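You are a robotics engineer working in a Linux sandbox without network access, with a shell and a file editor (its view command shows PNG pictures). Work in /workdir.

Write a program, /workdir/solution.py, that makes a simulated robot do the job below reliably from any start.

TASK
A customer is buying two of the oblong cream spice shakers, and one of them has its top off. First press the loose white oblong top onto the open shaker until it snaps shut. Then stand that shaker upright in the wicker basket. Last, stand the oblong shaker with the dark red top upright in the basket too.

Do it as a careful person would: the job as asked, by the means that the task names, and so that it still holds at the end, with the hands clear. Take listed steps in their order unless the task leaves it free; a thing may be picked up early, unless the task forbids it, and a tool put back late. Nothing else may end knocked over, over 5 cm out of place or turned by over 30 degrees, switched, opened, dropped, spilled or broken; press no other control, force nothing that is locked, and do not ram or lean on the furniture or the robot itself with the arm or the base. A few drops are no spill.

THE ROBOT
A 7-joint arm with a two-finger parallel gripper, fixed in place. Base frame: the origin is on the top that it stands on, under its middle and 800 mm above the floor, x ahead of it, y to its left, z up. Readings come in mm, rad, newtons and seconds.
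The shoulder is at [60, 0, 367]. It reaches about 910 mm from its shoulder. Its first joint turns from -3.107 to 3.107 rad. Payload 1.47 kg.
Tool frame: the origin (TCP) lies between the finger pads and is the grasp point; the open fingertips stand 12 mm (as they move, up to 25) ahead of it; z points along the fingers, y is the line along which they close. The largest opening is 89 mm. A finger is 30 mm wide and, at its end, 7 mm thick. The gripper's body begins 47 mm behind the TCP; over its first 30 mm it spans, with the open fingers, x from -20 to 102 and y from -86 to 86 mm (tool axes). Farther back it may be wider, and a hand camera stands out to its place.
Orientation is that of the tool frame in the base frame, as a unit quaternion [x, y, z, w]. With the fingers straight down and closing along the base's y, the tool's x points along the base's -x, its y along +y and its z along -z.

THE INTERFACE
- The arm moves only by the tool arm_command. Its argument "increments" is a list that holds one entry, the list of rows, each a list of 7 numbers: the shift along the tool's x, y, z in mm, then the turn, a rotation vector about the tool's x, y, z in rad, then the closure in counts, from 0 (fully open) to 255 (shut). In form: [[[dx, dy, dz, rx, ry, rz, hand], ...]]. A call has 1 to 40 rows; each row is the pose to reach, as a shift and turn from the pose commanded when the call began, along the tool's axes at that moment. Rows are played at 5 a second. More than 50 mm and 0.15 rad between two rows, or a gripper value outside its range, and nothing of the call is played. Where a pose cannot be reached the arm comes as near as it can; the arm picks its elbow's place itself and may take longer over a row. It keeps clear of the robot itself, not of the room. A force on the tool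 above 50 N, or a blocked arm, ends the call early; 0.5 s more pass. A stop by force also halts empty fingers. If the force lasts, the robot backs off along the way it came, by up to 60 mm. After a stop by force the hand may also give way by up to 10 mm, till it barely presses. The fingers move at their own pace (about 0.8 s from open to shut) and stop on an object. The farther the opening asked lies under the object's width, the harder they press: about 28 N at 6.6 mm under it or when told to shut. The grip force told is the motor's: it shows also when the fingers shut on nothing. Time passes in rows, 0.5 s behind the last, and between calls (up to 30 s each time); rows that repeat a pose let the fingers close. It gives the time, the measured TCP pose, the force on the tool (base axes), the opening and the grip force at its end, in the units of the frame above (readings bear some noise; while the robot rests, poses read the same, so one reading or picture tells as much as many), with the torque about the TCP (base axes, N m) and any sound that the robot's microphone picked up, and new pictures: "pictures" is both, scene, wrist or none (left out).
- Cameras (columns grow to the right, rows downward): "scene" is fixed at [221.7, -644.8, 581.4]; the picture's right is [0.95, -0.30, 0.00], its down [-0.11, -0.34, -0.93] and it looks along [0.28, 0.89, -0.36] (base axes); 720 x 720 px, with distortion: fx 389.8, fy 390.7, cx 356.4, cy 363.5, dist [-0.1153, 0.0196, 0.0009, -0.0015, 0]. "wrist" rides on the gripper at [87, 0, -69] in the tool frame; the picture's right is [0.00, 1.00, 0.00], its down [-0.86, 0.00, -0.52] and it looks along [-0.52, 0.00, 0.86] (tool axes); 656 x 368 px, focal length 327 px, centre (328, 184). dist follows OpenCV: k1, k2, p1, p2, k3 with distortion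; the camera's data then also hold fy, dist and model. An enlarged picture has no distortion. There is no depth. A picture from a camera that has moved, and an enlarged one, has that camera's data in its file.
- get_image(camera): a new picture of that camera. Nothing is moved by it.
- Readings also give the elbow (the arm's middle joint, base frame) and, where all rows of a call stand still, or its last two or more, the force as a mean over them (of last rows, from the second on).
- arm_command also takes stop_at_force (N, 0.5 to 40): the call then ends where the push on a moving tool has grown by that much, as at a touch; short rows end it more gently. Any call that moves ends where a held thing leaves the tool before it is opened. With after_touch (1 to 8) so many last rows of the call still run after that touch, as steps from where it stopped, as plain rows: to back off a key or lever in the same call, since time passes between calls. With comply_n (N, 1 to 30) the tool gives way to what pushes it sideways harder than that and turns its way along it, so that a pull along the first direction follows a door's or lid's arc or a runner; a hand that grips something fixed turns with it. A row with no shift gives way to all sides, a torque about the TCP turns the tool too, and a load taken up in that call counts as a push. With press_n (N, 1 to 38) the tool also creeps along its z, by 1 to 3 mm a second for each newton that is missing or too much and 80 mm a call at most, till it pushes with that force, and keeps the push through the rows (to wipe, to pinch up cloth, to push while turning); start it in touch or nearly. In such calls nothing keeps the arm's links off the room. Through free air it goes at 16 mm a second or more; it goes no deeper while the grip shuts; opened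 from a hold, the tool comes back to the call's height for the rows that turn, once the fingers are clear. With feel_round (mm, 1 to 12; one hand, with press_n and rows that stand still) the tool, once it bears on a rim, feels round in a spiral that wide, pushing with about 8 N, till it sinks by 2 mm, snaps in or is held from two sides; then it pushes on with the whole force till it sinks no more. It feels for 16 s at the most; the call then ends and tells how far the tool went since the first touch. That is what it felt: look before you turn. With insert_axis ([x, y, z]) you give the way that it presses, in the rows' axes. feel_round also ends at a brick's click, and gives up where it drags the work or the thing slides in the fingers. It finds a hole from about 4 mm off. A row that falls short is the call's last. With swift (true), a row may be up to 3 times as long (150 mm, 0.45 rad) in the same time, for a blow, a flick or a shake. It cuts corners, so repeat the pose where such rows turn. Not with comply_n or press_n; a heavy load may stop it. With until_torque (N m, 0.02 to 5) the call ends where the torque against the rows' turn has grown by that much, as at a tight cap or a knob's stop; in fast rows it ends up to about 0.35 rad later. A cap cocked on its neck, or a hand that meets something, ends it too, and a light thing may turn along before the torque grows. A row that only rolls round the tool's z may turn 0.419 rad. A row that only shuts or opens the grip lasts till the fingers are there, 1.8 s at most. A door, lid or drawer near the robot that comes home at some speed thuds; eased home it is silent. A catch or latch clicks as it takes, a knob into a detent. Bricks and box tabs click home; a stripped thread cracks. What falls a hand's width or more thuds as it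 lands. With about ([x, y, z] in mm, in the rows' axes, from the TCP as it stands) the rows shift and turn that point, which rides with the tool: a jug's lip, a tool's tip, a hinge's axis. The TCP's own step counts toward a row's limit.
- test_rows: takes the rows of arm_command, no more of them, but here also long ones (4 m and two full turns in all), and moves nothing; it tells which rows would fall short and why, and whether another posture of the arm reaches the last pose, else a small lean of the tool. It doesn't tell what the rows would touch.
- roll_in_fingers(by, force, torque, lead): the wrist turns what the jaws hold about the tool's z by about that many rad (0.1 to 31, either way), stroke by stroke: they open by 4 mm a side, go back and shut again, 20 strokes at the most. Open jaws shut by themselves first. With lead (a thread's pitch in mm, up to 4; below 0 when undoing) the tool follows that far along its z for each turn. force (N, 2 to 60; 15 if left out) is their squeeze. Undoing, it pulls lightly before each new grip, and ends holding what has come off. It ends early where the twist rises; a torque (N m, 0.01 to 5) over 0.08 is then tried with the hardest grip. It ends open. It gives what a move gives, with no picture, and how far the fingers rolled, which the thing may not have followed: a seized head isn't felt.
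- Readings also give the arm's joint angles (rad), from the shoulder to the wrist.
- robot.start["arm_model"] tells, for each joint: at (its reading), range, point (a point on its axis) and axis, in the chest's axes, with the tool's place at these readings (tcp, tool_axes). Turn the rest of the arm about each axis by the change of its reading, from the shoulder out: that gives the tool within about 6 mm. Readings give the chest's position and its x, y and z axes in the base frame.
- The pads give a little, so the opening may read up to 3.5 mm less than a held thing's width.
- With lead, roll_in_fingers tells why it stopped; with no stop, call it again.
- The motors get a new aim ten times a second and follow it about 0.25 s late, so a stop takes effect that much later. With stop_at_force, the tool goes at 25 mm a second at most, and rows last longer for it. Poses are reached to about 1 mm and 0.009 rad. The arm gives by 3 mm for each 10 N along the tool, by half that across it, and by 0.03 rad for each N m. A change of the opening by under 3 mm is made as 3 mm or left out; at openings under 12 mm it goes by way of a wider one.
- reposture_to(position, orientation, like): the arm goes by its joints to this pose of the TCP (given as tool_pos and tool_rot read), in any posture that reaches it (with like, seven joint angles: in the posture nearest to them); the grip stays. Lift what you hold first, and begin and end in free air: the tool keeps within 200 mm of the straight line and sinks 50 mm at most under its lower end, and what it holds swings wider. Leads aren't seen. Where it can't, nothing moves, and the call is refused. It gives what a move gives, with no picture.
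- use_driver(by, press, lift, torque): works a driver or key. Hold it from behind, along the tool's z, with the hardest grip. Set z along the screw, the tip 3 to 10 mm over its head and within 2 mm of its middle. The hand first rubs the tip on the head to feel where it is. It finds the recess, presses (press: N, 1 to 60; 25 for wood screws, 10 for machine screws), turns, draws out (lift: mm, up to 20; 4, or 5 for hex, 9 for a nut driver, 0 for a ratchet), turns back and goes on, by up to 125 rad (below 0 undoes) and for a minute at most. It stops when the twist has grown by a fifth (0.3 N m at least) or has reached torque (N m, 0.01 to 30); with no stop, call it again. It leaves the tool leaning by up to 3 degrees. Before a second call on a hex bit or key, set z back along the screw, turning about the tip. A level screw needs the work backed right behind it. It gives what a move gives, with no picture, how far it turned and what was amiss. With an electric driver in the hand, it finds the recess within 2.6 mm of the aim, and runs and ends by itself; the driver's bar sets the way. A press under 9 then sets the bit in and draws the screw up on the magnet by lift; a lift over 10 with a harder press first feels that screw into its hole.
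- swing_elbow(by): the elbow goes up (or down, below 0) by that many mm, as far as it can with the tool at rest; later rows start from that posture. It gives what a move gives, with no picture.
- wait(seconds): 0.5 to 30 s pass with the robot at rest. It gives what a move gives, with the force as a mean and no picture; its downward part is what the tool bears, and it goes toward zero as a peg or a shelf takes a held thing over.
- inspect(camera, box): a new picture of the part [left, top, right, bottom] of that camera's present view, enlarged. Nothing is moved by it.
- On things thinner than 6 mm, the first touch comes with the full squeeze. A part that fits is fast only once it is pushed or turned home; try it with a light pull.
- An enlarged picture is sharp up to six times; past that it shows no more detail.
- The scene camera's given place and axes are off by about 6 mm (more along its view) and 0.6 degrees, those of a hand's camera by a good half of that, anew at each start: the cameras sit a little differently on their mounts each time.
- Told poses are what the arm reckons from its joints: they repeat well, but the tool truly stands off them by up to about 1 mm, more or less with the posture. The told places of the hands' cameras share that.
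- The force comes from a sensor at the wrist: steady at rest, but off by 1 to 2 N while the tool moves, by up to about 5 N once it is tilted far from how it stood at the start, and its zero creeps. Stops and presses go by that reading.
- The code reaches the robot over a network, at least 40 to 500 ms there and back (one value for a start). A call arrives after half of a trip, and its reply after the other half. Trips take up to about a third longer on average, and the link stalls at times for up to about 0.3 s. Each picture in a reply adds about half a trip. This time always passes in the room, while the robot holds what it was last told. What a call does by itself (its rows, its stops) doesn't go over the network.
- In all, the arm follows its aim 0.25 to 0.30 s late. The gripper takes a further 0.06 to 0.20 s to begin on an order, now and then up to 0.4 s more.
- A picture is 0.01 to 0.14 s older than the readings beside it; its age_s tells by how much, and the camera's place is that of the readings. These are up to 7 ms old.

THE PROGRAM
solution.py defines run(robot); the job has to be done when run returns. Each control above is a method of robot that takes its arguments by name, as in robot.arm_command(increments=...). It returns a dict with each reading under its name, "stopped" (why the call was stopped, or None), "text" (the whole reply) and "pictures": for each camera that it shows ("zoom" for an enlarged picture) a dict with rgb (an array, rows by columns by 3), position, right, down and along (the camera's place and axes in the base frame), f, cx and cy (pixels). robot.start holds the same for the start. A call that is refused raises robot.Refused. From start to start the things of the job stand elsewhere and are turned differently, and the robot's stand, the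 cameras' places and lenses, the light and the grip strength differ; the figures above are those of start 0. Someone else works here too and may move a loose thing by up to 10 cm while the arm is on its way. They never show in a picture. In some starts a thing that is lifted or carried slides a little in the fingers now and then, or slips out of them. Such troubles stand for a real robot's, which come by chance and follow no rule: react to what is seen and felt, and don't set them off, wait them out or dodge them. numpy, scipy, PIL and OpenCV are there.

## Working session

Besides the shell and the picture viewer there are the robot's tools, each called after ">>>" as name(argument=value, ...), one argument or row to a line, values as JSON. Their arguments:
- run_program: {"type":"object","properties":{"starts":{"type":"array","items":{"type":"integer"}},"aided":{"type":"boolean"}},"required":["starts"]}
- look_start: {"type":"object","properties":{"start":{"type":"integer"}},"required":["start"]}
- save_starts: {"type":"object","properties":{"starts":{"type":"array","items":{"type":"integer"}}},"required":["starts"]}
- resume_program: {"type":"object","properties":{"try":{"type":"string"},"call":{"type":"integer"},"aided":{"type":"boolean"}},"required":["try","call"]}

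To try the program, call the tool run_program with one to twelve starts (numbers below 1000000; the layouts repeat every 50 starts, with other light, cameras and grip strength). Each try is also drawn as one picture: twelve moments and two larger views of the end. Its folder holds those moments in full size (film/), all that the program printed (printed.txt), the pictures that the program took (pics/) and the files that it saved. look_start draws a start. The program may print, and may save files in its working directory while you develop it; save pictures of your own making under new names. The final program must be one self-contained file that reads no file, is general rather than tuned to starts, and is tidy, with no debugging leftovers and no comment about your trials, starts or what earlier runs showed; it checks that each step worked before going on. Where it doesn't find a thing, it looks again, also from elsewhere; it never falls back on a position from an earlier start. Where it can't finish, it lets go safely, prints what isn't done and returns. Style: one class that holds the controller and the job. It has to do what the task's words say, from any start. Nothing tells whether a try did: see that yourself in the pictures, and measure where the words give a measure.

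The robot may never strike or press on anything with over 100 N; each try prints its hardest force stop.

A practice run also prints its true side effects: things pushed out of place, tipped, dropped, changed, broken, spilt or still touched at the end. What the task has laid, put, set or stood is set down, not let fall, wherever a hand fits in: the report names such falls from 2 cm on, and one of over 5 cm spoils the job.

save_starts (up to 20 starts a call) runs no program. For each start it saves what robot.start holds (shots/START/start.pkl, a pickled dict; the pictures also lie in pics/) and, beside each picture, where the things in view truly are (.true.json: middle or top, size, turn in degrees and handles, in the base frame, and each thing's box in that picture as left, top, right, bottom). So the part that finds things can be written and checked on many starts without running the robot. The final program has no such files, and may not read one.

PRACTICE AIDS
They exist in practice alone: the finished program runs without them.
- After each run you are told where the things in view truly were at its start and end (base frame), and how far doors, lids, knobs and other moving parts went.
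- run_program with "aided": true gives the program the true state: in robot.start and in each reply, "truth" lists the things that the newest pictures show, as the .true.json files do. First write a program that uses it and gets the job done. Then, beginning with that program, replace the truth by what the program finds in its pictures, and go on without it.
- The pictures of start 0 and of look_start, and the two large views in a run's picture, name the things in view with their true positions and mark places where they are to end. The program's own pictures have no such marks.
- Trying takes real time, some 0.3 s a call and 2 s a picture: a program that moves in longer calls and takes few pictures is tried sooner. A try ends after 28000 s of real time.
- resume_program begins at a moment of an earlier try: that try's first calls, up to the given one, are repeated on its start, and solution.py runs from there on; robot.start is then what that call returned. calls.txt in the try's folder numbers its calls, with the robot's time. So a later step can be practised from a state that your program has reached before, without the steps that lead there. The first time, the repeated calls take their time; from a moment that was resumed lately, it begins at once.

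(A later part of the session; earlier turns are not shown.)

```bash
cd /workdir && wc job.py && cat mk.py && sed -n 1,330p job.py
```

```text
 1048  6500 55466 job.py
import sys
s=open('/workdir/job.py').read()
if sys.argv[1]=='dev':
    s+='\n_EXTRA = %r\n'%sys.argv[2:]+open('/workdir/wrap_dev.py').read()
open('/workdir/solution.py','w').write(s)
compile(s,'s','exec')
"""Snap the white top onto the open shaker, then stand that shaker and the red-topped one in the basket.

Lengths are in mm and angles in rad. A thing's pose is (x, y, z of its foot, yaw of its long axis).
The hand's pose is (x, y, z, heading, lean): its camera side faces the heading, and the lean tips
the fingers from straight down toward the heading.
"""
from itertools import product
from types import SimpleNamespace as Record

import cv2
import numpy as np
from scipy.ndimage import distance_transform_edt
from scipy.optimize import least_squares, minimize
from scipy.spatial.transform import Rotation

SHOULDER = np.array([60.0, 0.0, 367.0])
CAMERA = np.array([87.0, 0.0, -69.0])
UP = np.array([0.0, 0.0, 1.0])
RISE = np.array([0.0, 0.0, 1.0, 0.0, 0.0])
LOOK_DOWN = 0.545  # the lean at which the hand camera looks straight down
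TURN_LEAN = np.radians(55)  # rolled by half a turn at this lean, the hand turns a flat load well past upright
FULL_OPENING = 89.0
SURVEY_HEIGHT = 376.0
SURVEY_STEP = 0.35
CELL = 2.0  # of the maps of the table
SEAT = 52.0  # height of the top's lower edge where it sits loosely on the shaker
BASKET_FLOOR = 7.0
ATTEMPTS = 8

# layers: (height, half length, half width) of rounded oblongs, the widest first; power: their squareness;
# cue: what sets the thing off from the table; levels: the heights at which it is searched for;
# hollow: half sizes of an inner edge; sure: the rating from which a find counts.
SHAPES = {
    'open': Record(name='open shaker', layers=((60, 32.1, 19.6), (1, 29.2, 17.8)), power=3.9, cue='pale',
                   levels=(15, 35, 55), hollow=(24, 12), sure=0.4),
    'top': Record(name='white top', layers=((11, 39, 23.5), (0.5, 39, 23.5), (15, 37.3, 22.5)), power=3.8,
                  cue='pale', levels=(4, 11), hollow=None, sure=0.62),
    'white': Record(name='white-topped shaker', layers=((62, 39, 23.5), (51.5, 39, 23.5), (66, 37.3, 22.5)),
                    power=3.8, cue='pale', levels=(56, 66), hollow=None, sure=0.55),
    'red': Record(name='red-topped shaker', layers=((61, 49.8, 23.5), (51.5, 49.8, 23.5), (66, 47.3, 22.1)),
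                  power=3.9, cue='red', levels=(56, 66), hollow=None, sure=0.5),
    'basket': Record(name='basket', layers=((79, 131, 106.5),), power=2.0, cue='dark',
                     levels=(79,), hollow=None, sure=0.4),
}


# ---------------------------------------------------------------- geometry

def wrap(angle, period=2 * np.pi):
    return (angle + period / 2) % period - period / 2


def spin(angle):
    c, s = np.cos(angle), np.sin(angle)
    return np.array([[c, -s, 0], [s, c, 0], [0, 0, 1]])


def bearing(point):
    return np.arctan2(point[..., 1], point[..., 0] - SHOULDER[0])


def radius(point):
    return np.hypot(point[..., 1], point[..., 0] - SHOULDER[0])


def tool_axes(heading, lean):
    c, s = np.cos(lean), np.sin(lean)
    return spin(heading) @ np.array([[c, 0, s], [0, -1, 0], [s, 0, -c]])


def reachable(tcp, heading, lean, spare=7):
    """Whether the wrist lies within the arm's span, with some to spare, and the last joint has room."""
    along = tool_axes(heading, lean)[:, 2]
    wrist = tcp - 247 * along - SHOULDER
    ahead = wrist @ along
    span = np.hypot(ahead, np.linalg.norm(wrist - ahead[..., None] * along, axis=-1) - 76)
    return (span <= 648 - spare) & (span >= 125) & (np.abs(wrap(heading - bearing(tcp))) < 1.8)


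def drawn_in(pose):
    """The pose, moved toward the robot if it lies beyond the arm's span."""
    pose = np.array(pose, float)
    while radius(pose) > 550 and not reachable(pose[:3], pose[3], pose[4]):
        pose[:3] -= 3 * spin(bearing(pose))[:, 0]
    return pose


def path(start, goal, step):
    """Hand poses up to the goal; the hand turns by way of facing outward, and long ways go round the robot."""
    start, goal = np.array(start, float), np.array(goal, float)
    for pose in (start, goal):
        pose[3] = bearing(pose) + wrap(pose[3] - bearing(pose))
    change = goal - start
    length = np.linalg.norm(change[:3])
    long_way = np.linalg.norm(change[:2]) > 150
    sweep = bearing(goal) - bearing(start)
    if long_way:
        length = max(length, np.linalg.norm([radius(goal) - radius(start), change[2],
                                             sweep * max(radius(goal), radius(start))]))
    count = int(np.ceil(max(length / step, np.hypot(*change[3:]) / 0.12, 1)))
    share = np.arange(1, count + 1) / count
    poses = start + share[:, None] * change
    if long_way:
        reach = radius(start) + share * (radius(goal) - radius(start))
        angle = bearing(start) + share * sweep
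        poses[:, 0], poses[:, 1] = SHOULDER[0] + reach * np.cos(angle), reach * np.sin(angle)
    return poses


def fingertip(opening):
    """How far the fingertips stand ahead of the TCP; they swing forward as they close."""
    return np.sqrt(55 ** 2 - (opening / 2 - 9) ** 2) - 30


def block(xs, ys, zs):
    """Points on the faces of a box."""
    axes = [np.linspace(low, high, int(np.ceil((high - low) / 13)) + 1) for low, high in (xs, ys, zs)]
    points = np.stack(np.meshgrid(*axes), -1).reshape(-1, 3)
    return points[((points == points.min(0)) | (points == points.max(0))).any(1)]


def hand_points(opening):
    """The hand's outer shape in tool axes: fingers and their links, body, camera, cable box, and the wrist's bend."""
    half, tip = opening / 2, fingertip(opening)
    finger = np.vstack([block((-15, 15), (half, half + 8), (tip - 18, tip)),
                        block((-15, 15), (half, half + 16), (tip - 42, tip - 18)),
                        block((-18, 18), (half, half + 40), (-80, tip - 46))])
    return np.vstack([finger, finger * [1, -1, 1], block((-20, 102), (-46, 46), (-80, -47)),
                      block((-75, 40), (-36, 36), (-135, -77)), block((-45, 45), (-36, 36), (-200, -135)),
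                      oblong(85, 85, 2, 24)[0] - 205 * UP, oblong(125, 125, 2, 36)[0] - 247 * UP])


def oblong(length, width, power, count):
    """Evenly spaced points on a rounded oblong of these half sizes, and their outward normals."""
    angle = np.linspace(0, 2 * np.pi, 721)
    unit = np.c_[np.cos(angle), np.sin(angle)]
    unit /= (np.abs(unit) ** power).sum(1, keepdims=True) ** (1 / power)
    arc = np.r_[0, np.cumsum(np.linalg.norm(np.diff(unit * [length, width], axis=0), axis=1))]
    stops = (np.arange(count) + 0.5) / count * arc[-1]
    unit = np.c_[np.interp(stops, arc, unit[:, 0]), np.interp(stops, arc, unit[:, 1]), np.zeros(count)]
    normals = np.sign(unit) * np.abs(unit) ** (power - 1) / [length, width, 1]
    return unit * [length, width, 0], normals / np.linalg.norm(normals, axis=1, keepdims=True)


def footprint(kind, margin):
    _, length, width = SHAPES[kind].layers[0]
    return oblong(length + margin, width + margin, SHAPES[kind].power, 36)[0]


def silhouette(kind, eye):
    """The points of a thing that form its outline as seen from the eye, and their normals, in its own axes."""
    shape = SHAPES[kind]
    _, length, width = shape.layers[0]
    points, normals = oblong(length, width, shape.power, 72)
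    stack = np.array([points * [a / length, b / width, 0] + z * UP for z, a, b in shape.layers])
    spread = ((stack - eye) * normals).sum(-1) / (eye[2] - stack[..., 2])
    return stack[spread.argmax(0), np.arange(len(points))], normals


# ---------------------------------------------------------------- pictures

def blur(image, sigma):
    return cv2.GaussianBlur(image, (2 * int(2.5 * sigma) + 1,) * 2, sigma)


def disc(size):
    return cv2.getStructuringElement(cv2.MORPH_ELLIPSE, (2 * int(size / CELL) + 1,) * 2)


def project(view, points):
    local = (points - view.eye) @ view.axes.T
    return view.centre + view.f * local[..., :2] / np.maximum(local[..., 2:], 1)


def sample(image, pixels):
    """The image's values at an array (rows, columns, 2) of pixels; NaN outside."""
    return cv2.remap(image, pixels.astype(np.float32), None, cv2.INTER_LINEAR, borderValue=np.nan)


def cues(rgb):
    """Maps in which the things stand out from the wood, in sun and shade alike."""
    r, g, b = np.log(rgb.astype(np.float32) + 6).transpose(2, 0, 1)
    grey = (r + g + b) / 3
    detail = blur(grey, 0.9) - blur(grey, 4)
    gloom = np.maximum(np.median(g) - 0.55 - g, 0)
    return {'pale': blur(2 * b - 1.5 * r - 2.5 * gloom, 0.8), 'red': blur(2 * (r - g), 0.8),
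            'dark': blur(-b, 1.5), 'grain': detail / np.sqrt(blur(detail ** 2, 5) + 0.012 ** 2)}


def find_edges(view, kind, pose, reach):
    """Look across the expected outline, up to reach either way, for the steepest fall of the thing's cue."""
    turn = spin(pose[3])
    points, normals = silhouette(kind, (view.eye - pose[:3]) @ turn)
    placed = pose[:3] + points @ turn.T
    pixels = project(view, placed)
    tangent = project(view, placed + np.cross(UP, normals) @ turn.T) - pixels
    across = tangent[:, ::-1] * [-1, 1] / np.maximum(np.linalg.norm(tangent, axis=1, keepdims=True), 1e-6)
    span = np.clip(reach * view.f / np.linalg.norm(placed.mean(0) - view.eye), 2.5, 40)
    steps = np.arange(-int(2 * span) - 3, int(2 * span) + 4) / 2
    profile = sample(view.cues[SHAPES[kind].cue], pixels[:, None] + steps[:, None] * across[:, None])
    fall, steps = profile[:, :-4] - profile[:, 4:], steps[2:-2]
    seen = np.isfinite(fall[:, np.abs(steps) <= 2.5]).all(1)
    fall = np.nan_to_num(fall)
    best = (fall * (1 - 0.5 * (steps / span) ** 2))[:, 1:-1].argmax(1) + 1
    before, peak, after = (fall[np.arange(len(best)), best + k] for k in (-1, 0, 1))
    offset = steps[best] + np.clip((after - before) / np.maximum(4 * (2 * peak - before - after), 1e-6), -0.5, 0.5)
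    return Record(view=view, points=points, pixels=pixels + offset[:, None] * across, across=across,
                  seen=seen, weight=np.clip(peak / 0.22, 0, 1) * seen)


def fit(kind, views, pose, reaches=(8, 4, 2)):
    """Fit a thing's outline to the views. Returns its pose and the share of the outline that lies on an edge."""
    coarse = 2.5 if kind == 'basket' else 1.0
    pose = np.array(pose, float)

    def misses(change):
        place, turn = pose[:3] + [change[0], change[1], 0], spin(pose[3] + change[2] / 40)
        gaps = [((project(e.view, place + e.points @ turn.T) - e.pixels) * e.across).sum(1) for e in edges]
        return (np.concatenate(gaps) + change[3]) / coarse

    for reach in reaches:
        edges = [find_edges(view, kind, pose, reach * coarse) for view in views]
        edges = [e for e in edges if e.seen.mean() > 0.25]
        if not edges:
            return pose, 0.0
        weight = np.concatenate([e.weight for e in edges])
        # The fourth unknown is how much fatter the picture's blur makes the outline.
        change = least_squares(lambda c: np.r_[misses(c) * weight, c[:3] * 0.03, np.full(6, 0.4 * c[3])],
                               np.zeros(4), loss='soft_l1' if reach > 5 else 'cauchy', f_scale=0.8, max_nfev=20).x
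        on_edge = weight * np.exp(-0.5 * (misses(change) / 1.3) ** 2)
        pose = pose + [change[0], change[1], 0, change[2] / 40]
    return pose, on_edge.sum() / sum(e.seen.sum() for e in edges)


def find_hinge(view, pose):
    """The top's pose, slid lengthwise and turned until its dark hinge line lies across its middle."""
    shifts, turns = (grid.ravel() for grid in np.meshgrid(np.arange(-12, 12, 0.25), np.arange(-0.16, 0.16, 0.005)))
    along, across = np.broadcast_arrays(shifts[:, None] - np.outer(turns, range(-19, 20)), np.arange(-19, 20))
    lines = np.dstack([along, across, np.full(along.shape, 15)])
    behind, on, ahead = (sample(view.cues['dark'], project(view, pose[:3] + (lines + [x, 0, 0]) @ spin(pose[3]).T))
                         for x in (-2.5, 0, 2.5))
    best = np.nan_to_num(on - np.maximum(behind, ahead)).mean(1).argmax()
    return pose + np.r_[shifts[best] * spin(pose[3])[:, 0], turns[best]]


def shows_sieve(view, pose):
    """Whether the top lies upside down: one half of it then shows the chequer of the sieve's holes."""
    patch = np.stack(np.broadcast_arrays(np.arange(5, 27)[:, None], np.arange(-12, 13), 4), -1)
    halves = np.array([sample(view.cues['dark'], project(view, pose[:3] + patch @ spin(pose[3] + turn).T))
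                       for turn in (0, np.pi)])
    steps = halves[:, 3:] - halves[:, :-3]
    return np.median(np.nan_to_num(np.abs(steps[..., 3:] - steps[..., :-3])), (1, 2)).max() > 0.045


class ShakerJob:
    """The controller, with what it knows of the table, and the job."""

    def __init__(self, robot):
        self.robot = robot
        self.closure = 0.0
        self.held = None
        self.snapped = False
        self.upturned = False
        self.mount = Record(shift=np.zeros(3), turn=np.zeros(3), zoom=1.0, known=False)
        self.table_height = 0.0
        self.columns = [0.0, SURVEY_STEP, -SURVEY_STEP]
        self.things = {}
        self.runners_up = {}
        self.heights = None
        self.read(robot.start)

    # ------------------------------------------------------------ the job

    def run(self):
        steps = [('press the white top onto the open shaker', self.close_shaker),
                 ('stand the white-topped shaker in the basket', lambda: self.stand_in_basket('white')),
                 ('stand the red-topped shaker in the basket', lambda: self.stand_in_basket('red'))]
        while steps and self.attempt(steps[0][1]):
            steps.pop(0)
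        try:
            self.let_go()
        except (RuntimeError, self.robot.Refused) as trouble:
            print('Could not withdraw:', trouble)
        print('Not done: ' + '; '.join(text for text, _ in steps) if steps else 'Done.')

    def attempt(self, step):
        """Try a step; after any trouble put down what is held, look the table over and try again."""
        troubled = False
        for _ in range(ATTEMPTS):
            try:
                if troubled or self.heights is None:
                    self.let_go()
                    self.survey()
                step()
                return True
            except (RuntimeError, self.robot.Refused) as trouble:
                print('Trouble:', trouble)
                troubled = True
        return False

    def close_shaker(self):
        if self.snapped:
            return
        if 'white' not in self.things:
            self.locate('top')
            if self.upturned:
                self.turn_top_over()
            self.locate('open')
            if not self.shaker_may_stay():
                self.bring_near('open')
            self.take_top()
            if self.upturned:
                raise RuntimeError('the white top lies upside down')
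            self.seat_top()
        self.press_top()

    def shaker_may_stay(self):
        """Whether the open shaker can be worked on from straight above and leaves room to fetch the top."""
        shaker = self.things['open']
        room = self.room_to_grip('open', shaker[None, :3], shaker[3], self.obstacles('open'))[0]
        return room > 3 and self.cost_of_top() < 2.0

    def bring_near(self, kind):
        """Move a thing to a free place that the hand can reach from straight above."""
        self.pick(kind)
        self.put_down(self.choose_site(self.held))
        self.locate(kind)

    def take_top(self):
        """Take the top across its width, where it can't swing in the fingers."""
```

```bash
cd /workdir && sed -n 330,700p job.py
```

```text
        """Take the top across its width, where it can't swing in the fingers."""
        for _ in range(3):
            if self.choose_grasp('top').square:
                break
            self.bring_near('top')
        if not self.pick('top').square:
            raise RuntimeError('no square hold on the white top')

    def turn_top_over(self):
        """Hold the top by one end, roll the hand, stand the top on its other end and let it tip over."""
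        self.take_top()
        if not self.upturned:
            raise RuntimeError('the white top does not lie upside down after all')
        unrolled, roll = self.tool, -np.copysign(min(np.pi, 3 + abs(self.joints[6])), self.joints[6])
        try:
            self.glide(13 * spin(self.pose[3])[:, 0] + 140 * UP)
            self.glide(turn=roll * UP)
            self.glide((80 - self.tcp[2]) * UP)
            self.glide((53 - self.tcp[2]) * UP, step=2, touch=3)
            self.held = None
            self.grip(FULL_OPENING)
            self.glide(-50 * self.tool[:, 2], step=8)
        finally:
            self.glide((170 - self.tcp[2]) * UP)
            x, y, _ = self.tool[:, 0] @ unrolled
            self.glide(turn=-(wrap(np.arctan2(y, x) - roll / 2) + roll / 2) * UP)
        self.locate('top')
        if self.upturned:
            raise RuntimeError('the white top did not tip over')

    def seat_top(self):
        """Lower the held top onto the rim until it sinks into its seat; a higher touch means that it missed."""
        for misses, nudge in enumerate([(0, 0), (0, 0), (0, 0.9), (0, -0.9), (1.8, 0), (-1.8, 0)]):
            seat = self.aim_top()
            seat[:2] += spin(seat[3])[:2, :2] @ nudge
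            self.move(np.r_[seat[:2], self.pose[2], seat[3:]])
            self.settle(seat + 12 * RISE)
            self.move(self.pose - (self.pose[2] - seat[2] + 3) * RISE, step=1.5, touch=3)
            if self.pose[2] < seat[2] + 1.8 + 0.5 * misses:
                self.things['white'] = self.things.pop('open')
                self.release()
                del self.things['top']
                return
            self.move(self.pose + 6 * RISE)
        raise RuntimeError('the top does not sink onto the rim')

    def aim_top(self):
        """Measure the rim and the held top in one picture. Returns the hand's pose that joins them."""
        rim, grasp = self.things['open'], self.held
        for _ in range(3):
            heading = bearing(rim) + wrap(rim[3] - bearing(rim), np.pi)
            seat = np.r_[rim[:3] + SEAT * UP - tool_axes(heading, grasp.lean) @ grasp.offset, heading, grasp.lean]
            back = np.r_[spin(heading) @ [-46, 0, 85], 0, 0]
            self.travel(seat + back)
            view = self.look(mask_load=False)
            expected, rim = rim, self.confirm('open', view)
            top = find_hinge(view, np.r_[self.tcp + self.tool @ (grasp.offset * [1, 0, 1]), self.pose[3]])
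            outlined, quality = fit('top', [view], top, (2, 1.5))
            top += quality * (outlined - top)  # against a pale background the outline counts for less
            grasp.offset, grasp.yaw = (top[:3] - self.tcp) @ self.tool, wrap(top[3] - self.pose[3], np.pi)
            if np.linalg.norm(rim[:2] - expected[:2]) < 5:
                break
        turn = wrap(rim[3] - top[3], np.pi)
        return np.r_[rim[:3] + SEAT * UP + spin(turn) @ (self.tcp - top[:3]), self.pose[3] + turn, grasp.lean]

    def press_top(self):
        """Press on the middle of the seated top with the shut fingertips, harder and harder, until it snaps."""
        shaker = self.things['white']
        heading = bearing(shaker) + wrap(shaker[3] - bearing(shaker), np.pi)
        self.travel([shaker[0], shaker[1], 150, heading, 0])
        shaker = self.confirm('white', self.look())
        on_top = np.r_[shaker[:2], SEAT + 15 + fingertip(0), heading, 0]
        self.grip(0)
        self.settle(on_top + 14 * RISE)
        self.move(on_top - 5 * RISE, step=2, touch=3)
        if abs(self.pose[2] - on_top[2]) < 3.2:
            for force in (14, 22, 30, 38, 38):
                if not self.snapped:
                    self.command([[0] * 6 + [self.closure]] * 6, press_n=force, comply_n=2)
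            for force in (12, 2):
                self.command([[0] * 6 + [self.closure]] * 5, press_n=force, comply_n=2)
        self.move(self.pose + 50 * RISE, step=10, exact=False)
        self.grip(FULL_OPENING)
        if not self.snapped:
            self.things['top'] = self.confirm('white', self.look()) + [0, 0, SEAT, 0]
            self.things['open'] = self.things.pop('white')
            self.bring_near('top')
            raise RuntimeError('the top did not snap shut')

    def stand_in_basket(self, kind):
        self.locate('basket')
        self.locate(kind)
        if not self.in_basket(kind):
            self.pick(kind)
            self.put_down(self.site_in_basket())
            self.locate('basket')
            self.locate(kind)
            if not self.in_basket(kind):
                raise RuntimeError(f'the {SHAPES[kind].name} does not stand in the basket')

    def in_basket(self, kind):
        basket = self.things['basket']
        along, across, _ = (self.things[kind] - basket)[:3] @ spin(basket[3])
        return np.hypot(along / 100, across / 80) < 1

    def site_in_basket(self):
        """Carry the held shaker over a free half of the basket, and see that the basket is still there."""
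        site = self.free_half()
        self.travel(site.pose + 95 * RISE)
        if fit('basket', [self.look()], self.things['basket'], (2,))[1] < 0.47:
            self.move(drawn_in(site.pose + 240 * RISE + np.r_[spin(site.pose[3]) @ [70, 0, 0], 0, 0]), step=25)
            rating, self.things['basket'] = self.search('basket', [self.look()])[0]
            if rating < 0.2:
                raise RuntimeError('the basket is not where it was')
            site = self.free_half()
            self.travel(site.pose + 95 * RISE)
        return site

    def free_half(self):
        """The site for the held shaker: crosswise in the basket's half that lies farther from the other shaker."""
        grasp, basket = self.held, self.things['basket']
        halves = [basket[:3] + side * spin(basket[3])[:, 0] + BASKET_FLOOR * UP for side in (-42, 42)]
        other = self.things.get('red' if grasp.kind == 'white' else 'white', SHOULDER)
        place = max(halves, key=lambda half: np.linalg.norm(half[:2] - other[:2]))
        heading = bearing(place) + wrap(basket[3] + np.pi / 2 - grasp.yaw - bearing(place), np.pi)
        pose = np.r_[place - tool_axes(heading, grasp.lean) @ grasp.offset, heading, grasp.lean]
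        return Record(place=place, pose=pose, enclosed=True)

    # ------------------------------------------------------------ handling

    def pick(self, kind):
        """Grip a thing, looking on the way in whether it is still there."""
        for _ in range(3):
            grasp, planned = self.choose_grasp(kind), self.things[kind]
            along = np.r_[tool_axes(*grasp.pose[3:])[:, 2], 0, 0]
            self.travel(drawn_in(grasp.pose - 75 * along))
            change = self.confirm(kind, self.look()) - planned
            if np.linalg.norm(change[:2]) < 4 and abs(change[3]) < 0.1:
                break
        else:
            raise RuntimeError(f'the {SHAPES[kind].name} does not stay in place')
        goal = grasp.pose + [change[0], change[1], 0, change[3], 0]
        self.grip(grasp.opening)
        self.settle(goal - 30 * along, 1.0)
        if fit(kind, [self.look()], self.things[kind], (4, 2))[1] < 0.3:
            blocked = True
        elif kind == 'top' and planned[2] == 0:
            blocked = self.move(goal - 6 * along, step=5, touch=6) or not self.feel_table()
        else:
            blocked = self.move(goal, step=5, touch=6)
        if not blocked:
            self.settle(goal, 0.7)
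            self.grip(grasp.width - 12)
        if blocked or not -5 < self.width - grasp.width < 7:
            self.grip(grasp.opening)
            self.move(self.pose - 50 * along, step=15, exact=False)
            raise RuntimeError(f'missed the {SHAPES[kind].name}')
        grasp.offset = (self.things[kind][:3] - self.tcp) @ self.tool
        self.held = grasp
        return grasp

    def feel_table(self):
        """Touch the table with the fingertips and count heights from there. Returns whether it was the table."""
        expected = fingertip(self.width) * np.cos(self.pose[4]) + 15 * np.sin(self.pose[4])
        touched = self.move(self.pose + (expected - 8 - self.pose[2]) * RISE, step=2, touch=3)
        error = self.pose[2] - expected
        if not touched or error > 7:
            return False
        self.table_height += error
        self.move(self.pose + 4 * RISE, exact=False)
        return True

    def put_down(self, site):
        """Carry the held thing to the site, lower it until it bears, and let go."""
        if not site.enclosed:
            self.travel(site.pose + 14 * RISE)
        above = self.pose
        blocked = site.enclosed and self.move(site.pose + 14 * RISE, step=5, touch=4)
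        if blocked or not self.move(site.pose - 10 * RISE, step=2, touch=3):
            self.move(above, step=15)
            cv2.circle(self.free, tuple(map(int, self.cells(site.place)[::-1])), int(30 / CELL), 0, -1)
            raise RuntimeError('found no floor to set the load on')
        self.things[self.held.kind] = np.r_[site.place, self.pose[3] + self.held.yaw]
        self.release()

    def release(self):
        opening, self.held = min(self.held.width + 15, FULL_OPENING), None
        self.grip(opening)
        self.move(self.pose - np.r_[22 * self.tool[:, 2], 0, 0], step=8, exact=False)
        self.move(drawn_in(self.pose + 55 * RISE), step=25, exact=False)
        self.grip(FULL_OPENING)

    def let_go(self):
        """Set down whatever is held and take the open hand up, clear of everything."""
        if self.held:
            self.put_down(self.choose_site(self.held))
        if self.pose[2] < 200:
            self.move(drawn_in(self.pose + (210 - self.pose[2]) * RISE), step=25, exact=False)
        self.grip(FULL_OPENING)

    # ------------------------------------------------------------ planning

    def obstacles(self, *without):
        """Heights on the table, a little widened, with the job's things where they now stand."""
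        heights = self.heights.copy()
        for kind, pose in self.things.items():
            if kind not in without:
                layer = np.zeros_like(heights)
                self.paint(layer, kind, pose, 1, pose[2] + max(SHAPES[kind].layers)[0] + 3 * (kind == 'basket'))
                if kind == 'basket':
                    self.paint(layer, kind, pose, -30, BASKET_FLOOR)
                heights = np.maximum(heights, layer)
        return cv2.dilate(heights, disc(6))

    def clearance(self, heights, places, points):
        """For each place, how far the points, shifted there, stay above whatever stands on the table."""
        points = points[points[:, 2] + places[:, 2].min() < heights.max() + 40]
        shifted = places[:, None] + points
        below = heights[self.cells(shifted)]
        return np.where(below > 0, shifted[..., 2] - below, 40).min(1, initial=40)

    def way_in(self, heights, tcps, hand, heading, lean):
        """For each TCP, the hand's clearance there and along its approach."""
        axes, backs = tool_axes(heading, lean), (0, 30, 60) if lean else (0,)
        return np.min([self.clearance(heights, tcps - back * axes[:, 2], hand @ axes.T) for back in backs], 0)

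    def square_lean(self, kind):
        """The lean of the grasp that is wanted: upright, except to turn the top over."""
        return TURN_LEAN if kind == 'top' and self.upturned else 0

    def grasp_pose(self, kind, place, heading, lean, width, depth=0, short=0):
        """Where the TCP goes, short of the thing's middle by so much.

        The open shaker's rim lies depth down the pads; tops are taken by their skirts.
        """
        if lean >= self.square_lean(kind) > 0:
            short = max(short, 23)
        axes, place = tool_axes(heading, lean), place - short * spin(heading)[:, 0]
        if kind == 'open':
            return place + 59 * UP - depth * axes[:, 2] - 0.6 * max(depth - 4, 0) * axes[:, 0]
        lowest = 1.5 if kind == 'top' else 47
        return place + (lowest + fingertip(width) * np.cos(lean) + 15 * np.sin(lean)) * UP

    def choose_grasp(self, kind):
        """The most upright and central grasp within reach that keeps the hand off the thing's neighbours."""
        if kind not in self.things:
            raise RuntimeError(f'the {SHAPES[kind].name} is not in sight')
        pose = self.things[kind]
        heights = self.obstacles(kind, 'open' if pose[2] >= SEAT else None)
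        _, length, width = SHAPES[kind].layers[0]
        sides = [(0, 2 * width), (np.pi / 2, 2 * length)] if kind in ('open', 'top') else [(0, 2 * width)]
        skews = {'open': (0, 0.15, -0.15, 0.3, -0.3), 'top': (0, 0.15, -0.15)}.get(kind, (0,))
        depths = (3, 7, 11, 15) if kind == 'open' else (0,)
        options = []
        for (side, size), flip, skew in product(sides, (0, np.pi), skews):
            heading, opening = wrap(pose[3] + side + flip + skew), min(size + 24, FULL_OPENING)
            hand = hand_points(opening)
            holds = [(depth, 0) for depth in depths] + [(depths[-1], s) for s in range(1, 16 if side else 30, 7)]
            for lean, (depth, short) in product(np.radians(np.arange(0, 58, 2.5)), holds):
                tcp = self.grasp_pose(kind, pose[:3], heading, lean, size, depth, short)
                spare = 0 if short else 7
                if not reachable(tcp, heading, lean, spare) or short and lean < 0.7:
                    continue
                room = self.way_in(heights, tcp[None], hand, heading, lean)[0]
                square = side == skew == short == 0 and 0 <= lean - self.square_lean(kind) < 0.1 and room > 0
                cost = (lean + 0.13 * side + 3 * abs(skew) + (depth + short + 7 - spare) / 25 + 0.06 * max(12 - room, 0)
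                        + 0.05 * abs(wrap(heading - bearing(tcp))) - 2 * (square and kind == 'top'))
                options.append(Record(kind=kind, pose=np.r_[tcp, heading, lean], lean=lean, width=size, yaw=side,
                                      opening=opening, offset=(pose[:3] - tcp) @ tool_axes(heading, lean),
                                      square=square, cost=cost))
        if not options:
            raise RuntimeError(f'the {SHAPES[kind].name} is out of reach')
        return min(options, key=lambda option: option.cost)

    def room_to_grip(self, kind, places, yaw, heights):
        """The clearance of a square grip across the thing's width, with some reach to spare."""
        best, lean = np.full(len(places), -100.0), self.square_lean(kind)
        for heading in (yaw, yaw + np.pi):
            tcps = self.grasp_pose('top' if kind == 'top' else 'white', places, heading, lean, 47)
            usable = reachable(tcps * [1.01, 1.01, 1], heading, lean) & (np.cos(heading - bearing(tcps)) > -0.05)
            room = self.way_in(heights, tcps, hand_points(77), heading, lean)
            best = np.maximum(best, np.where(usable, room, -100))
        return best

    def cost_of_top(self):
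        """How hard it is, as things stand, to get a square hold on the top."""
        grasp = self.choose_grasp('top')
        return grasp.cost + (0 if grasp.square else min((site.cost for site in self.sites(grasp)), default=9))

    def choose_site(self, grasp):
        """The best place for a thing; the open shaker is also to stay out of the top's way."""
        sites = self.sites(grasp)
        if not sites:
            raise RuntimeError('no free place on the table')
        if grasp.kind == 'open' and 'top' in self.things:
            stood = self.things['open']
            for site in sites:
                self.things['open'] = np.r_[site.place, site.pose[3] + grasp.yaw]
                site.cost += self.cost_of_top()
            self.things['open'] = stood
        return min(sites, key=lambda site: site.cost)

    def sites(self, grasp):
        """Some free places on the table where the hand can set a thing down and then take it from above."""
        kind, heights = grasp.kind, self.obstacles(grasp.kind)
        free = (self.free > 0) & (heights == 0)
        elbow_room = distance_transform_edt(free) * CELL
        places = np.argwhere(((elbow_room > 24) & (self.inland > 48))[::4, ::4]) * 4 * CELL + self.origin
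        places = np.c_[places, np.zeros(len(places))][(radius(places) > 270) & (radius(places) < 820)]
        cells = self.cells(places)
        base_cost = (np.linalg.norm(places[:, :2] - grasp.pose[:2], axis=1) / 300
                     + cv2.dilate(self.litter, disc(28))[cells]
                     + np.maximum(70 - self.inland[cells], 0) / 60 + np.maximum(45 - elbow_room[cells], 0) / 50)
        hand = hand_points(min(grasp.width + 17, FULL_OPENING))
        headings = np.arange(24) * np.pi / 12
        costs = np.full((len(headings), len(places)), np.inf)
        for cost, heading in zip(costs, headings):
            axes, yaw = tool_axes(heading, grasp.lean), heading + grasp.yaw
            tcps = places - axes @ grasp.offset
            usable = (reachable(tcps, heading, grasp.lean) & (radius(tcps - 200 * axes[:, 2]) > 230)
                      & free[self.cells(places[:, None] + footprint(kind, 2) @ spin(yaw).T)].all(1))
            if usable.any():
                room = np.minimum(self.clearance(heights, tcps[usable], hand @ axes.T),
                                  self.room_to_grip(kind, places[usable], yaw, heights))
                cost[usable] = (base_cost[usable] + 0.25 * np.maximum(10 - room, 0)
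                                + 0.15 * abs(wrap(heading - grasp.pose[3])))
        sites = []
        while len(sites) < 8 and np.isfinite(costs).any():
            turn, index = np.unravel_index(costs.argmin(), costs.shape)
            place, heading = places[index], headings[turn]
            pose = np.r_[place - tool_axes(heading, grasp.lean) @ grasp.offset, heading, grasp.lean]
            lift = self.level(grasp.pose, pose, grasp, heights) - pose[2]
            sites.append(Record(place=place, pose=pose, cost=costs[turn, index] + lift / 120, enclosed=False))
            costs[:, np.linalg.norm(places - place, axis=1) < 40] = np.inf
        return sites

    def level(self, start, goal, load, heights):
        """The lowest height of the TCP at which the hand and its load pass from start to goal."""
        points = hand_points(load.width if load else FULL_OPENING)
        lowest = 150
        if load:
            bottom = np.vstack([footprint(load.kind, 6), footprint(load.kind, -10)]) @ spin(load.yaw).T
            points = np.vstack([points, load.offset + bottom @ tool_axes(0, load.lean)])
            lowest = 14 - (tool_axes(0, load.lean) @ load.offset)[2]
        for pose in path(start, goal, 12):
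            placed = points @ tool_axes(*pose[3:]).T + [pose[0], pose[1], 0]
            below = heights[self.cells(placed)]
            lowest = np.max(below + (14 if load else 35) - placed[:, 2], where=below > 0, initial=lowest)
        return min(lowest, SURVEY_HEIGHT)

    # ------------------------------------------------------------ seeing

    def look(self, mask_load=True):
        """A picture from the resting hand, with the fingers and the load blanked out."""
        picture = self.command([[0] * 6 + [self.closure]] * 2, pictures='wrist')['pictures']['wrist']
        view = Record(picture=picture, tcp=self.tcp, tool=self.tool, cues=cues(picture['rgb']))
        self.place_camera(view)
        half, tip = self.width / 2, fingertip(self.width)
        finger = np.array([(x, half + y, z) for x in (-16, 16)
                           for y, z in ((-0.7, tip + 1), (9, tip + 1), (-0.7, -45), (32, -45))])
        solids = [finger, finger * [1, -1, 1]]
        if self.held and mask_load:
            ring = footprint(self.held.kind, 4) @ spin(self.held.yaw).T
            solids.append(self.held.offset + np.vstack([ring, ring + 70 * UP]) @ tool_axes(0, self.held.lean))
        hidden = np.zeros(picture['rgb'].shape[:2], np.uint8)
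        for solid in solids:
            outline = cv2.convexHull(project(view, self.tcp + solid @ self.tool.T).astype(np.int32))
            cv2.fillConvexPoly(hidden, outline, 1)
        if not self.mount.known:
            hidden = cv2.dilate(hidden, np.ones((31, 31), np.uint8))
        for cue in view.cues.values():
```

```bash
cd /workdir && sed -n 700,1050p job.py
```

```text
        for cue in view.cues.values():
            cue[hidden > 0] = np.nan
        return view

    def place_camera(self, view):
        """Give a view the camera's place, corrected for how the camera sits on its mount."""
        picture = view.picture
        turn = Rotation.from_rotvec(view.tool @ self.mount.turn).as_matrix()
        view.eye = np.array(picture['position']) + view.tool @ self.mount.shift - self.table_height * UP
        view.axes = np.array([picture['right'], picture['down'], picture['along']]) @ turn.T
        view.f = picture['f'] * self.mount.zoom
        view.centre = np.array([picture['cx'], picture['cy']]) - 0.5

    def calibrate(self, views):
        """Find the camera's shift from the finger pads, and its turn from how the views of the table match."""
        def mismatch(change):
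            self.mount.turn, self.mount.zoom = change[:3] * 0.005, 1 + change[3] * 0.005
            for view in views:
                self.place_camera(view)
            agreement, pairs = self.agreement(views, 0, coarse=2)
            return -agreement.sum() / max(pairs.sum(), 1) + 0.0005 * change @ change

        grey = np.mean([np.log(view.picture['rgb'].astype(np.float32) + 6).mean(2) for view in views], 0)
        change = np.zeros(4)
        self.match_pads(views, grey, 1.0, 14)
        for size in (1.0, 0.3):
            change = minimize(mismatch, change, method='Nelder-Mead', options={
                'initial_simplex': change + size * np.eye(5, 4, -1), 'xatol': 0.05, 'fatol': 1e-3}).x
            mismatch(change)
            self.match_pads(views, grey, 0.4, 7)
        self.match_pads(views, grey, 0.1, 6)
        self.mount.known = True

    def match_pads(self, views, grey, step, count):
        """Shift the camera, on a grid, to where the open pads' tips and back edges lie on the edges seen."""
        camera = Record(eye=np.mean([(view.eye - view.tcp) @ view.tool for view in views], 0), f=views[0].f,
                        axes=np.mean([view.axes @ view.tool for view in views], 0), centre=views[0].centre)
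        edge = [((x, y, 11), (0, 0, 1)) for y in (-44.45, 44.45) for x in np.linspace(-11, 11, 14)]
        edge += [((-14.2, y, z), (-1, 0, 0)) for y in (-44.45, 44.45) for z in np.linspace(-11, 8, 14)]
        points, outward = np.array(edge).transpose(1, 0, 2)
        grid = np.arange(-count, count + 1) * step
        shifts = np.stack(np.meshgrid(grid, grid, grid), -1).reshape(-1, 3)
        gap, grey = max(2 * step, 0.8), blur(grey, max(1.2 * step, 0.8))
        outside, inside = (sample(grey, project(camera, points + s * outward - shifts[:, None])) for s in (gap, -gap))
        self.mount.shift = self.mount.shift + shifts[np.nan_to_num(np.tanh((outside - inside) / 0.8)).mean(1).argmax()]
        for view in views:
            self.place_camera(view)

    def survey(self):
        """Look the table over from above, farther and farther to the sides until all things are well in view."""
        self.grip(FULL_OPENING)
        if self.heights is None:
            self.unwind(0.0)
        views, waiting = [], sorted(self.columns)
        while waiting:
            for angle in waiting:
                for reach in sorted((320, 530, 730), reverse=bool(radius(self.pose) > 520)):
                    self.travel(np.r_[(SHOULDER + reach * spin(angle)[:, 0])[:2], SURVEY_HEIGHT, angle, LOOK_DOWN])
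                    views.append(self.look())
            eyes = np.array([view.eye[:2] for view in views])
            self.origin = eyes.min(0) - 400
            self.size = ((eyes.max(0) + 400 - self.origin) / CELL).astype(int)
            self.heights = None
            self.calibrate(views)
            complete = self.find_things(views)
            low, high = min(self.columns), max(self.columns)
            beyond = [(bearing(p) + 100 / radius(p) < low, bearing(p) - 100 / radius(p) > high)
                      for p in self.things.values()]
            right, left = np.any(beyond + [(False, False)], 0)
            if not (complete or right or left) and not (self.things and high - low > 1.3):
                right = left = True
            waiting = [a for a, wanted in ((low - SURVEY_STEP, right), (high + SURVEY_STEP, left))
                       if wanted and abs(a) < 2.2]
            self.columns += waiting
        self.map_table(views)

    def find_things(self, views):
        """Search the views for the things that the job still needs. Returns whether all were found."""
        self.things, self.runners_up = {}, {}

        def unclaimed(rated, least):
            taken, poses = [pose for kind, pose in self.things.items() if kind != 'basket'], []
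            for rating, pose in sorted(rated, key=lambda pair: -pair[0]):
                if rating > least and all(np.linalg.norm((pose - other)[:2]) > 35 for other in taken + poses):
                    poses.append(pose)
            return poses

        def find(kind):
            rated, sure = self.search(kind, views), SHAPES[kind].sure
            if unclaimed(rated, sure):
                self.things[kind], *self.runners_up[kind] = unclaimed(rated, 0.6 * sure)
            else:  # A neighbour may hide it from some sides.
                rated += [pair for view in views for pair in self.search(kind, [view])]
                self.runners_up[kind] = unclaimed(rated, 0.6 * sure)
            return kind in self.things

        found = [find('basket'), find('red')]
        if self.snapped:
            return all(found + [find('white')])
        parts = [find('open'), find('top')]
        return all(found + [all(parts) or not any(parts) and find('white')])

    def search(self, kind, views):
        """The likeliest poses of a thing with their ratings, best first.

        At the thing's own height it shows in every view, so there the least of its cue keeps its shape.
        """
        shape = SHAPES[kind]
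        _, length, width = shape.layers[0]
        least = np.mean([np.fmin.reduce([self.flatten(view, shape.cue, z) for view in views]) for z in shape.levels], 0)
        soft = 2.0 if kind == 'basket' else 0.9
        slope = np.nan_to_num(np.dstack(np.gradient(blur(least, soft))))
        slope = (slope / np.sqrt((slope ** 2).sum(2, keepdims=True) + (0.055 / soft) ** 2)).astype(np.float32)
        rings = [(length, width, -1)] + ([(*shape.hollow, 1)] if shape.hollow else [])
        half, yaws, scores = int(1.2 * length / CELL), np.arange(18) * np.pi / 18, []
        for yaw in yaws:
            kernel = np.zeros((2 * half + 1, 2 * half + 1, 2), np.float32)
            for a, b, sign in rings:
                points, normals = (part @ spin(yaw)[:2].T for part in oblong(a, b, shape.power, 96))
                np.add.at(kernel, tuple(np.round(points / CELL).astype(int).T + half), sign * normals / 96 / len(rings))
            scores.append(sum(cv2.filter2D(slope[..., k], -1, kernel[..., k]) for k in (0, 1)))
        best, turns, rated = np.max(scores, 0), np.argmax(scores, 0), []
        for _ in range(5):
            cell = np.unravel_index(best.argmax(), best.shape)
            pose = np.r_[self.origin + CELL * np.array(cell), 0, yaws[turns[cell]]]
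            pose[2] = self.ground(pose) if kind != 'basket' else 0
            pose, quality = fit(kind, views, pose, (6, 4, 2.5))
            rated.append((best[cell] * quality, pose))
            cv2.circle(best, (int(cell[1]), int(cell[0])), int(0.7 * length / CELL), 0, -1)
        return sorted(rated, key=lambda pair: -pair[0])

    def ground(self, pose):
        """The height of what a thing stands on at this place."""
        basket = self.things.get('basket')
        return BASKET_FLOOR if basket is not None and np.linalg.norm((pose - basket)[:2]) < 90 else 0.0

    def locate(self, kind):
        """Measure a thing from above; if it isn't there, try the next likeliest places."""
        known = [self.things.pop(kind)] if kind in self.things else []
        for index, pose in enumerate(known + self.runners_up.pop(kind, [])[:2]):
            self.things[kind] = pose
            distance = 400 if kind == 'basket' else 265
            for lean in LOOK_DOWN + np.arange(5) * (0.13 if radius(pose) > 600 else -0.13):
                axes = tool_axes(bearing(pose), lean)
                eye = pose[:3] + distance * (UP - np.tan(lean - LOOK_DOWN) * spin(bearing(pose))[:, 0])
                tcp = eye - axes @ CAMERA
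                if reachable(tcp, bearing(pose), lean) and radius(tcp - 247 * axes[:, 2]) > 310:
                    break
            self.travel(drawn_in(np.r_[tcp, bearing(pose), lean]))
            guess = index >= len(known)
            if self.measure(kind, self.look(), (12, 8, 4, 2)) > (0.5 if kind == 'basket' else 0.8 if guess else 0.65):
                if guess:
                    self.paint(self.heights, kind, self.things[kind], 12, 0)
                return
            del self.things[kind]
        raise RuntimeError(f'the {SHAPES[kind].name} is not in sight')

    def confirm(self, kind, view):
        if self.measure(kind, view) < 0.55:
            raise RuntimeError(f'the {SHAPES[kind].name} is not where it was')
        return self.things[kind]

    def measure(self, kind, view, reaches=(8, 4, 2)):
        """Renew a thing's pose from a view. Returns how well it fits."""
        self.things[kind], quality = fit(kind, [view], self.things[kind], reaches)
        if kind == 'top':
            self.upturned = shows_sieve(view, self.things[kind])
        return quality

    # ------------------------------------------------------------ the map of the table

    def cells(self, points):
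        index = np.clip(np.round((points[..., :2] - self.origin) / CELL).astype(int), 0, self.size - 1)
        return index[..., 0], index[..., 1]

    def paint(self, image, kind, pose, margin, value):
        rows, columns = self.cells(pose[:3] + footprint(kind, margin) @ spin(pose[3]).T)
        cv2.fillPoly(image, [np.c_[columns, rows].astype(np.int32)], float(value))

    def flatten(self, view, cue, height, coarse=1):
        """A view's cue, laid onto the map at a height; NaN where it isn't seen."""
        lens = np.array([[view.f, 0, view.centre[0]], [0, view.f, view.centre[1]], [0, 0, 1]])
        plane = np.c_[[0, CELL * coarse, 0], [CELL * coarse, 0, 0], np.r_[self.origin, height] - view.eye]
        return cv2.warpPerspective(view.cues[cue], lens @ view.axes @ plane, tuple(map(int, self.size[::-1] // coarse)),
                                   flags=cv2.INTER_LINEAR | cv2.WARP_INVERSE_MAP, borderValue=np.nan)

    def agreement(self, views, height, coarse=1):
        """For each cell, the products of the views' grain summed over all pairs of views, and their number."""
        total = squares = count = 0
        for view in views:
            grain = self.flatten(view, 'grain', height, coarse)
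            seen = np.isfinite(grain)
            grain[~seen] = 0
            total, squares, count = total + grain, squares + grain ** 2, count + seen.astype(np.float32)
        return total ** 2 - squares, count * (count - 1)

    def sweep(self, views):
        """For each cell, the height at which the views' grain agrees best, and how well; 0 if that is by chance."""
        levels = np.r_[0:100:6, 104:290:10].astype(np.float32)
        scores = np.array([blur(agreement, 3.3) / (blur(pairs, 3.3) + 2)
                           for agreement, pairs in (self.agreement(views, level) for level in levels)])
        scores[0] += 0.06
        heights, best = levels[scores.argmax(0)], scores.max(0)
        raised = (best > 0.3) & (heights > 6)
        points = np.c_[self.origin + CELL * np.argwhere(raised), heights[raised]]
        votes = np.zeros(len(points))
        for view in views:
            pixels = project(view, points)
            in_view = ((pixels > 0) & (pixels < view.picture['rgb'].shape[1::-1])).all(1)
            stretch = (view.eye[2] - levels[:, None]) / (view.eye[2] - points[:, 2])
            rays = self.cells(view.eye + (points - view.eye) * stretch[..., None])
            rival = scores[(np.arange(len(levels))[:, None], *rays)].max(0)
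            votes += in_view * np.sign(best[raised] + 0.08 - rival)
        best[raised] *= votes > 0
        return heights, best

    def map_table(self, views):
        """Map where the table is bare and how high the other things on it are."""
        heights, score = self.sweep(views)
        bare = cv2.morphologyEx(np.uint8((score > 0.3) & (heights <= 6)), cv2.MORPH_OPEN, disc(4))
        solid = cv2.morphologyEx(np.uint8((score > 0.3) & (heights > 6)), cv2.MORPH_OPEN, disc(2))
        for kind, pose in self.things.items():
            self.paint(solid, kind, pose, 16, 0)
            self.paint(bare, kind, pose, 16, kind != 'basket')
        _, labels, stats, _ = cv2.connectedComponentsWithStats(solid)
        solid &= stats[labels, cv2.CC_STAT_AREA] > 160 / CELL ** 2
        bare = cv2.morphologyEx(bare, cv2.MORPH_CLOSE, disc(22)) & ~solid
        _, labels, stats, _ = cv2.connectedComponentsWithStats(bare)
        self.free = bare & (stats[labels, cv2.CC_STAT_AREA] > 5000 / CELL ** 2)
        table = np.zeros_like(bare)
        if self.free.any():
            cv2.fillConvexPoly(table, cv2.convexHull(cv2.findNonZero(self.free)), 1)
        self.inland = distance_transform_edt(table) * CELL

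        # Plain surfaces show no grain: they take the height of the nearest edges.
        heights = cv2.medianBlur(heights, 5) * solid
        gap, nearest = distance_transform_edt(1 - (bare | solid), return_indices=True)
        guess = np.maximum(heights[tuple(nearest)] * (gap * CELL < 70), cv2.dilate(heights, disc(16)))
        self.heights = np.where(bare | solid, heights, guess)

        # Flat things such as coins have sharp edges in all directions, the wood only along its grain.
        corners = []
        for view in views:
            dx, dy = np.gradient(self.flatten(view, 'dark', 0))
            xx, xy, yy = (blur(product, 3) for product in (dx * dx, dx * dy, dy * dy))
            corners.append((xx + yy) / 2 - np.hypot((xx - yy) / 2, xy))
        self.litter = np.clip(np.nan_to_num(np.fmin.reduce(corners)) / 0.0002 - 0.5, 0, 1)
        for kind, pose in self.things.items():
            self.paint(self.heights, kind, pose, 12, 0)
            self.paint(self.litter, kind, pose, 24, 0)

    # ------------------------------------------------------------ moving

    def read(self, reply):
        self.tcp = np.array(reply['tool_pos'], float) - self.table_height * UP
        self.tool = Rotation.from_quat(reply['tool_rot']).as_matrix()
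        heading = np.arctan2(self.tool[0, 1], -self.tool[1, 1])
        self.pose = np.r_[self.tcp, heading, np.arctan2(self.tool[:, 2] @ spin(heading)[:, 0], -self.tool[2, 2])]
        self.width, self.joints = reply['gripper_width'], reply['joint angles']
        heard = [line for line in reply['text'].splitlines() if line.startswith('heard')]
        self.snapped = self.snapped or any('snap' in line for line in heard)
        if self.held and (self.width < self.held.width - 7 or 'left the tool' in (reply['stopped'] or '')):
            lost, self.held = self.held, None
            raise RuntimeError(f'the {SHAPES[lost.kind].name} slipped out of the fingers')
        return reply

    def command(self, rows, **options):
        return self.read(self.robot.arm_command(increments=[rows], **options))

    def grip(self, opening):
        closure = float(255 * (1 - opening / FULL_OPENING))
        if abs(closure - self.closure) > 1:
            self.closure = closure
            self.command([[0] * 6 + [closure]] * 3)

    def move(self, goal, step=40, touch=None, exact=True):
        """Go to a pose. With touch, stop at a push of that many newtons, and return whether there was one."""
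        askew = Rotation.from_matrix(self.tool.T @ tool_axes(*self.pose[3:]))
        if askew.magnitude() > 0.025:
            self.glide(turn=askew.as_rotvec())
        poses = path(self.pose, goal, step)
        for first in range(0, len(poses), 40):
            rows = []
            for pose in poses[first:first + 40]:
                turn = Rotation.from_matrix(self.tool.T @ tool_axes(*pose[3:])).as_rotvec()
                rows.append([*map(float, np.r_[(pose[:3] - self.tcp) @ self.tool, turn]), self.closure])
            stopped = self.command(rows, **({'stop_at_force': touch} if touch else {}))['stopped']
            if stopped and touch:
                return True
            if stopped and "robot's body" in stopped:
                break
            if stopped:
                raise RuntimeError(f'the arm was stopped: {stopped}')
        if exact and not self.is_at(goal):
            raise RuntimeError('the arm fell short of its goal')
        return False

    def glide(self, way=0 * UP, turn=0 * UP, step=25, touch=None):
        """Shift the tool in a straight line (base axes) and turn it by a rotation vector (its own axes)."""
        count = int(max(np.linalg.norm(way) / step, np.linalg.norm(turn) / 0.14)) + 1
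        whole = np.r_[way @ self.tool, turn]
        self.command([[*map(float, whole * (row + 1) / count), self.closure] for row in range(count)],
                     **({'stop_at_force': touch} if touch else {}))

    def is_at(self, goal):
        return np.linalg.norm(self.tcp - goal[:3]) < 7 and abs(wrap(self.pose[3] - goal[3])) < 0.08

    def settle(self, goal, tolerance=0.3):
        """Go to a pose and correct what is left of the error."""
        for _ in range(5):
            if np.linalg.norm(self.tcp - goal[:3]) < tolerance and abs(wrap(self.pose[3] - goal[3])) < 0.01:
                break
            self.move(goal, step=15)

    def travel(self, goal):
        """Go up as far as need be, across, and down to a pose."""
        goal, step = np.array(goal, float), 25 if self.held else 40
        if not self.held and abs(self.joints[2]) > 1.2 and abs(wrap(self.joints[0] - bearing(self.tcp))) > 1.0:
            self.unwind(bearing(self.tcp))
        for retry in (True, False):
            level = max(self.pose[2], goal[2])
            way = np.linalg.norm(goal[:2] - self.pose[:2]) + 100 * abs(wrap(goal[3] - self.pose[3]))
            if self.heights is not None and way > 12:
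                level = max(level, self.level(self.pose, goal, self.held, self.obstacles(self.held and self.held.kind)))
            if level > self.pose[2] + 3:
                self.move(drawn_in(self.pose + (level - self.pose[2]) * RISE), step, exact=False)
            above = drawn_in(goal + (level - goal[2]) * RISE)
            self.move(above, step, exact=not retry)
            if self.is_at(above):
                break
            self.unwind(bearing(self.tcp))
        if np.linalg.norm(self.tcp - goal[:3]) > 3:
            self.move(goal, step)

    def unwind(self, angle):
        """Rise, and go by the joints to a plain posture that faces this way, with the elbow up."""
        self.glide(drawn_in(self.pose + (410 - self.pose[2]) * RISE)[:3] - self.tcp, step=40)
        place = np.r_[(SHOULDER + 380 * spin(angle)[:, 0])[:2], 400]
        lean = self.held.lean if self.held else LOOK_DOWN
        turn = Rotation.from_matrix(tool_axes(angle, lean)).as_quat()
        try:
            self.read(self.robot.reposture_to(position=place.tolist(), orientation=turn.tolist(),
                                              like=[float(angle), -0.6, 0, 2.6, 0, 0.6, 0]))
        except self.robot.Refused:
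            self.move(np.r_[place, angle, lean], exact=False)


def run(robot):
    ShakerJob(robot).run()
```

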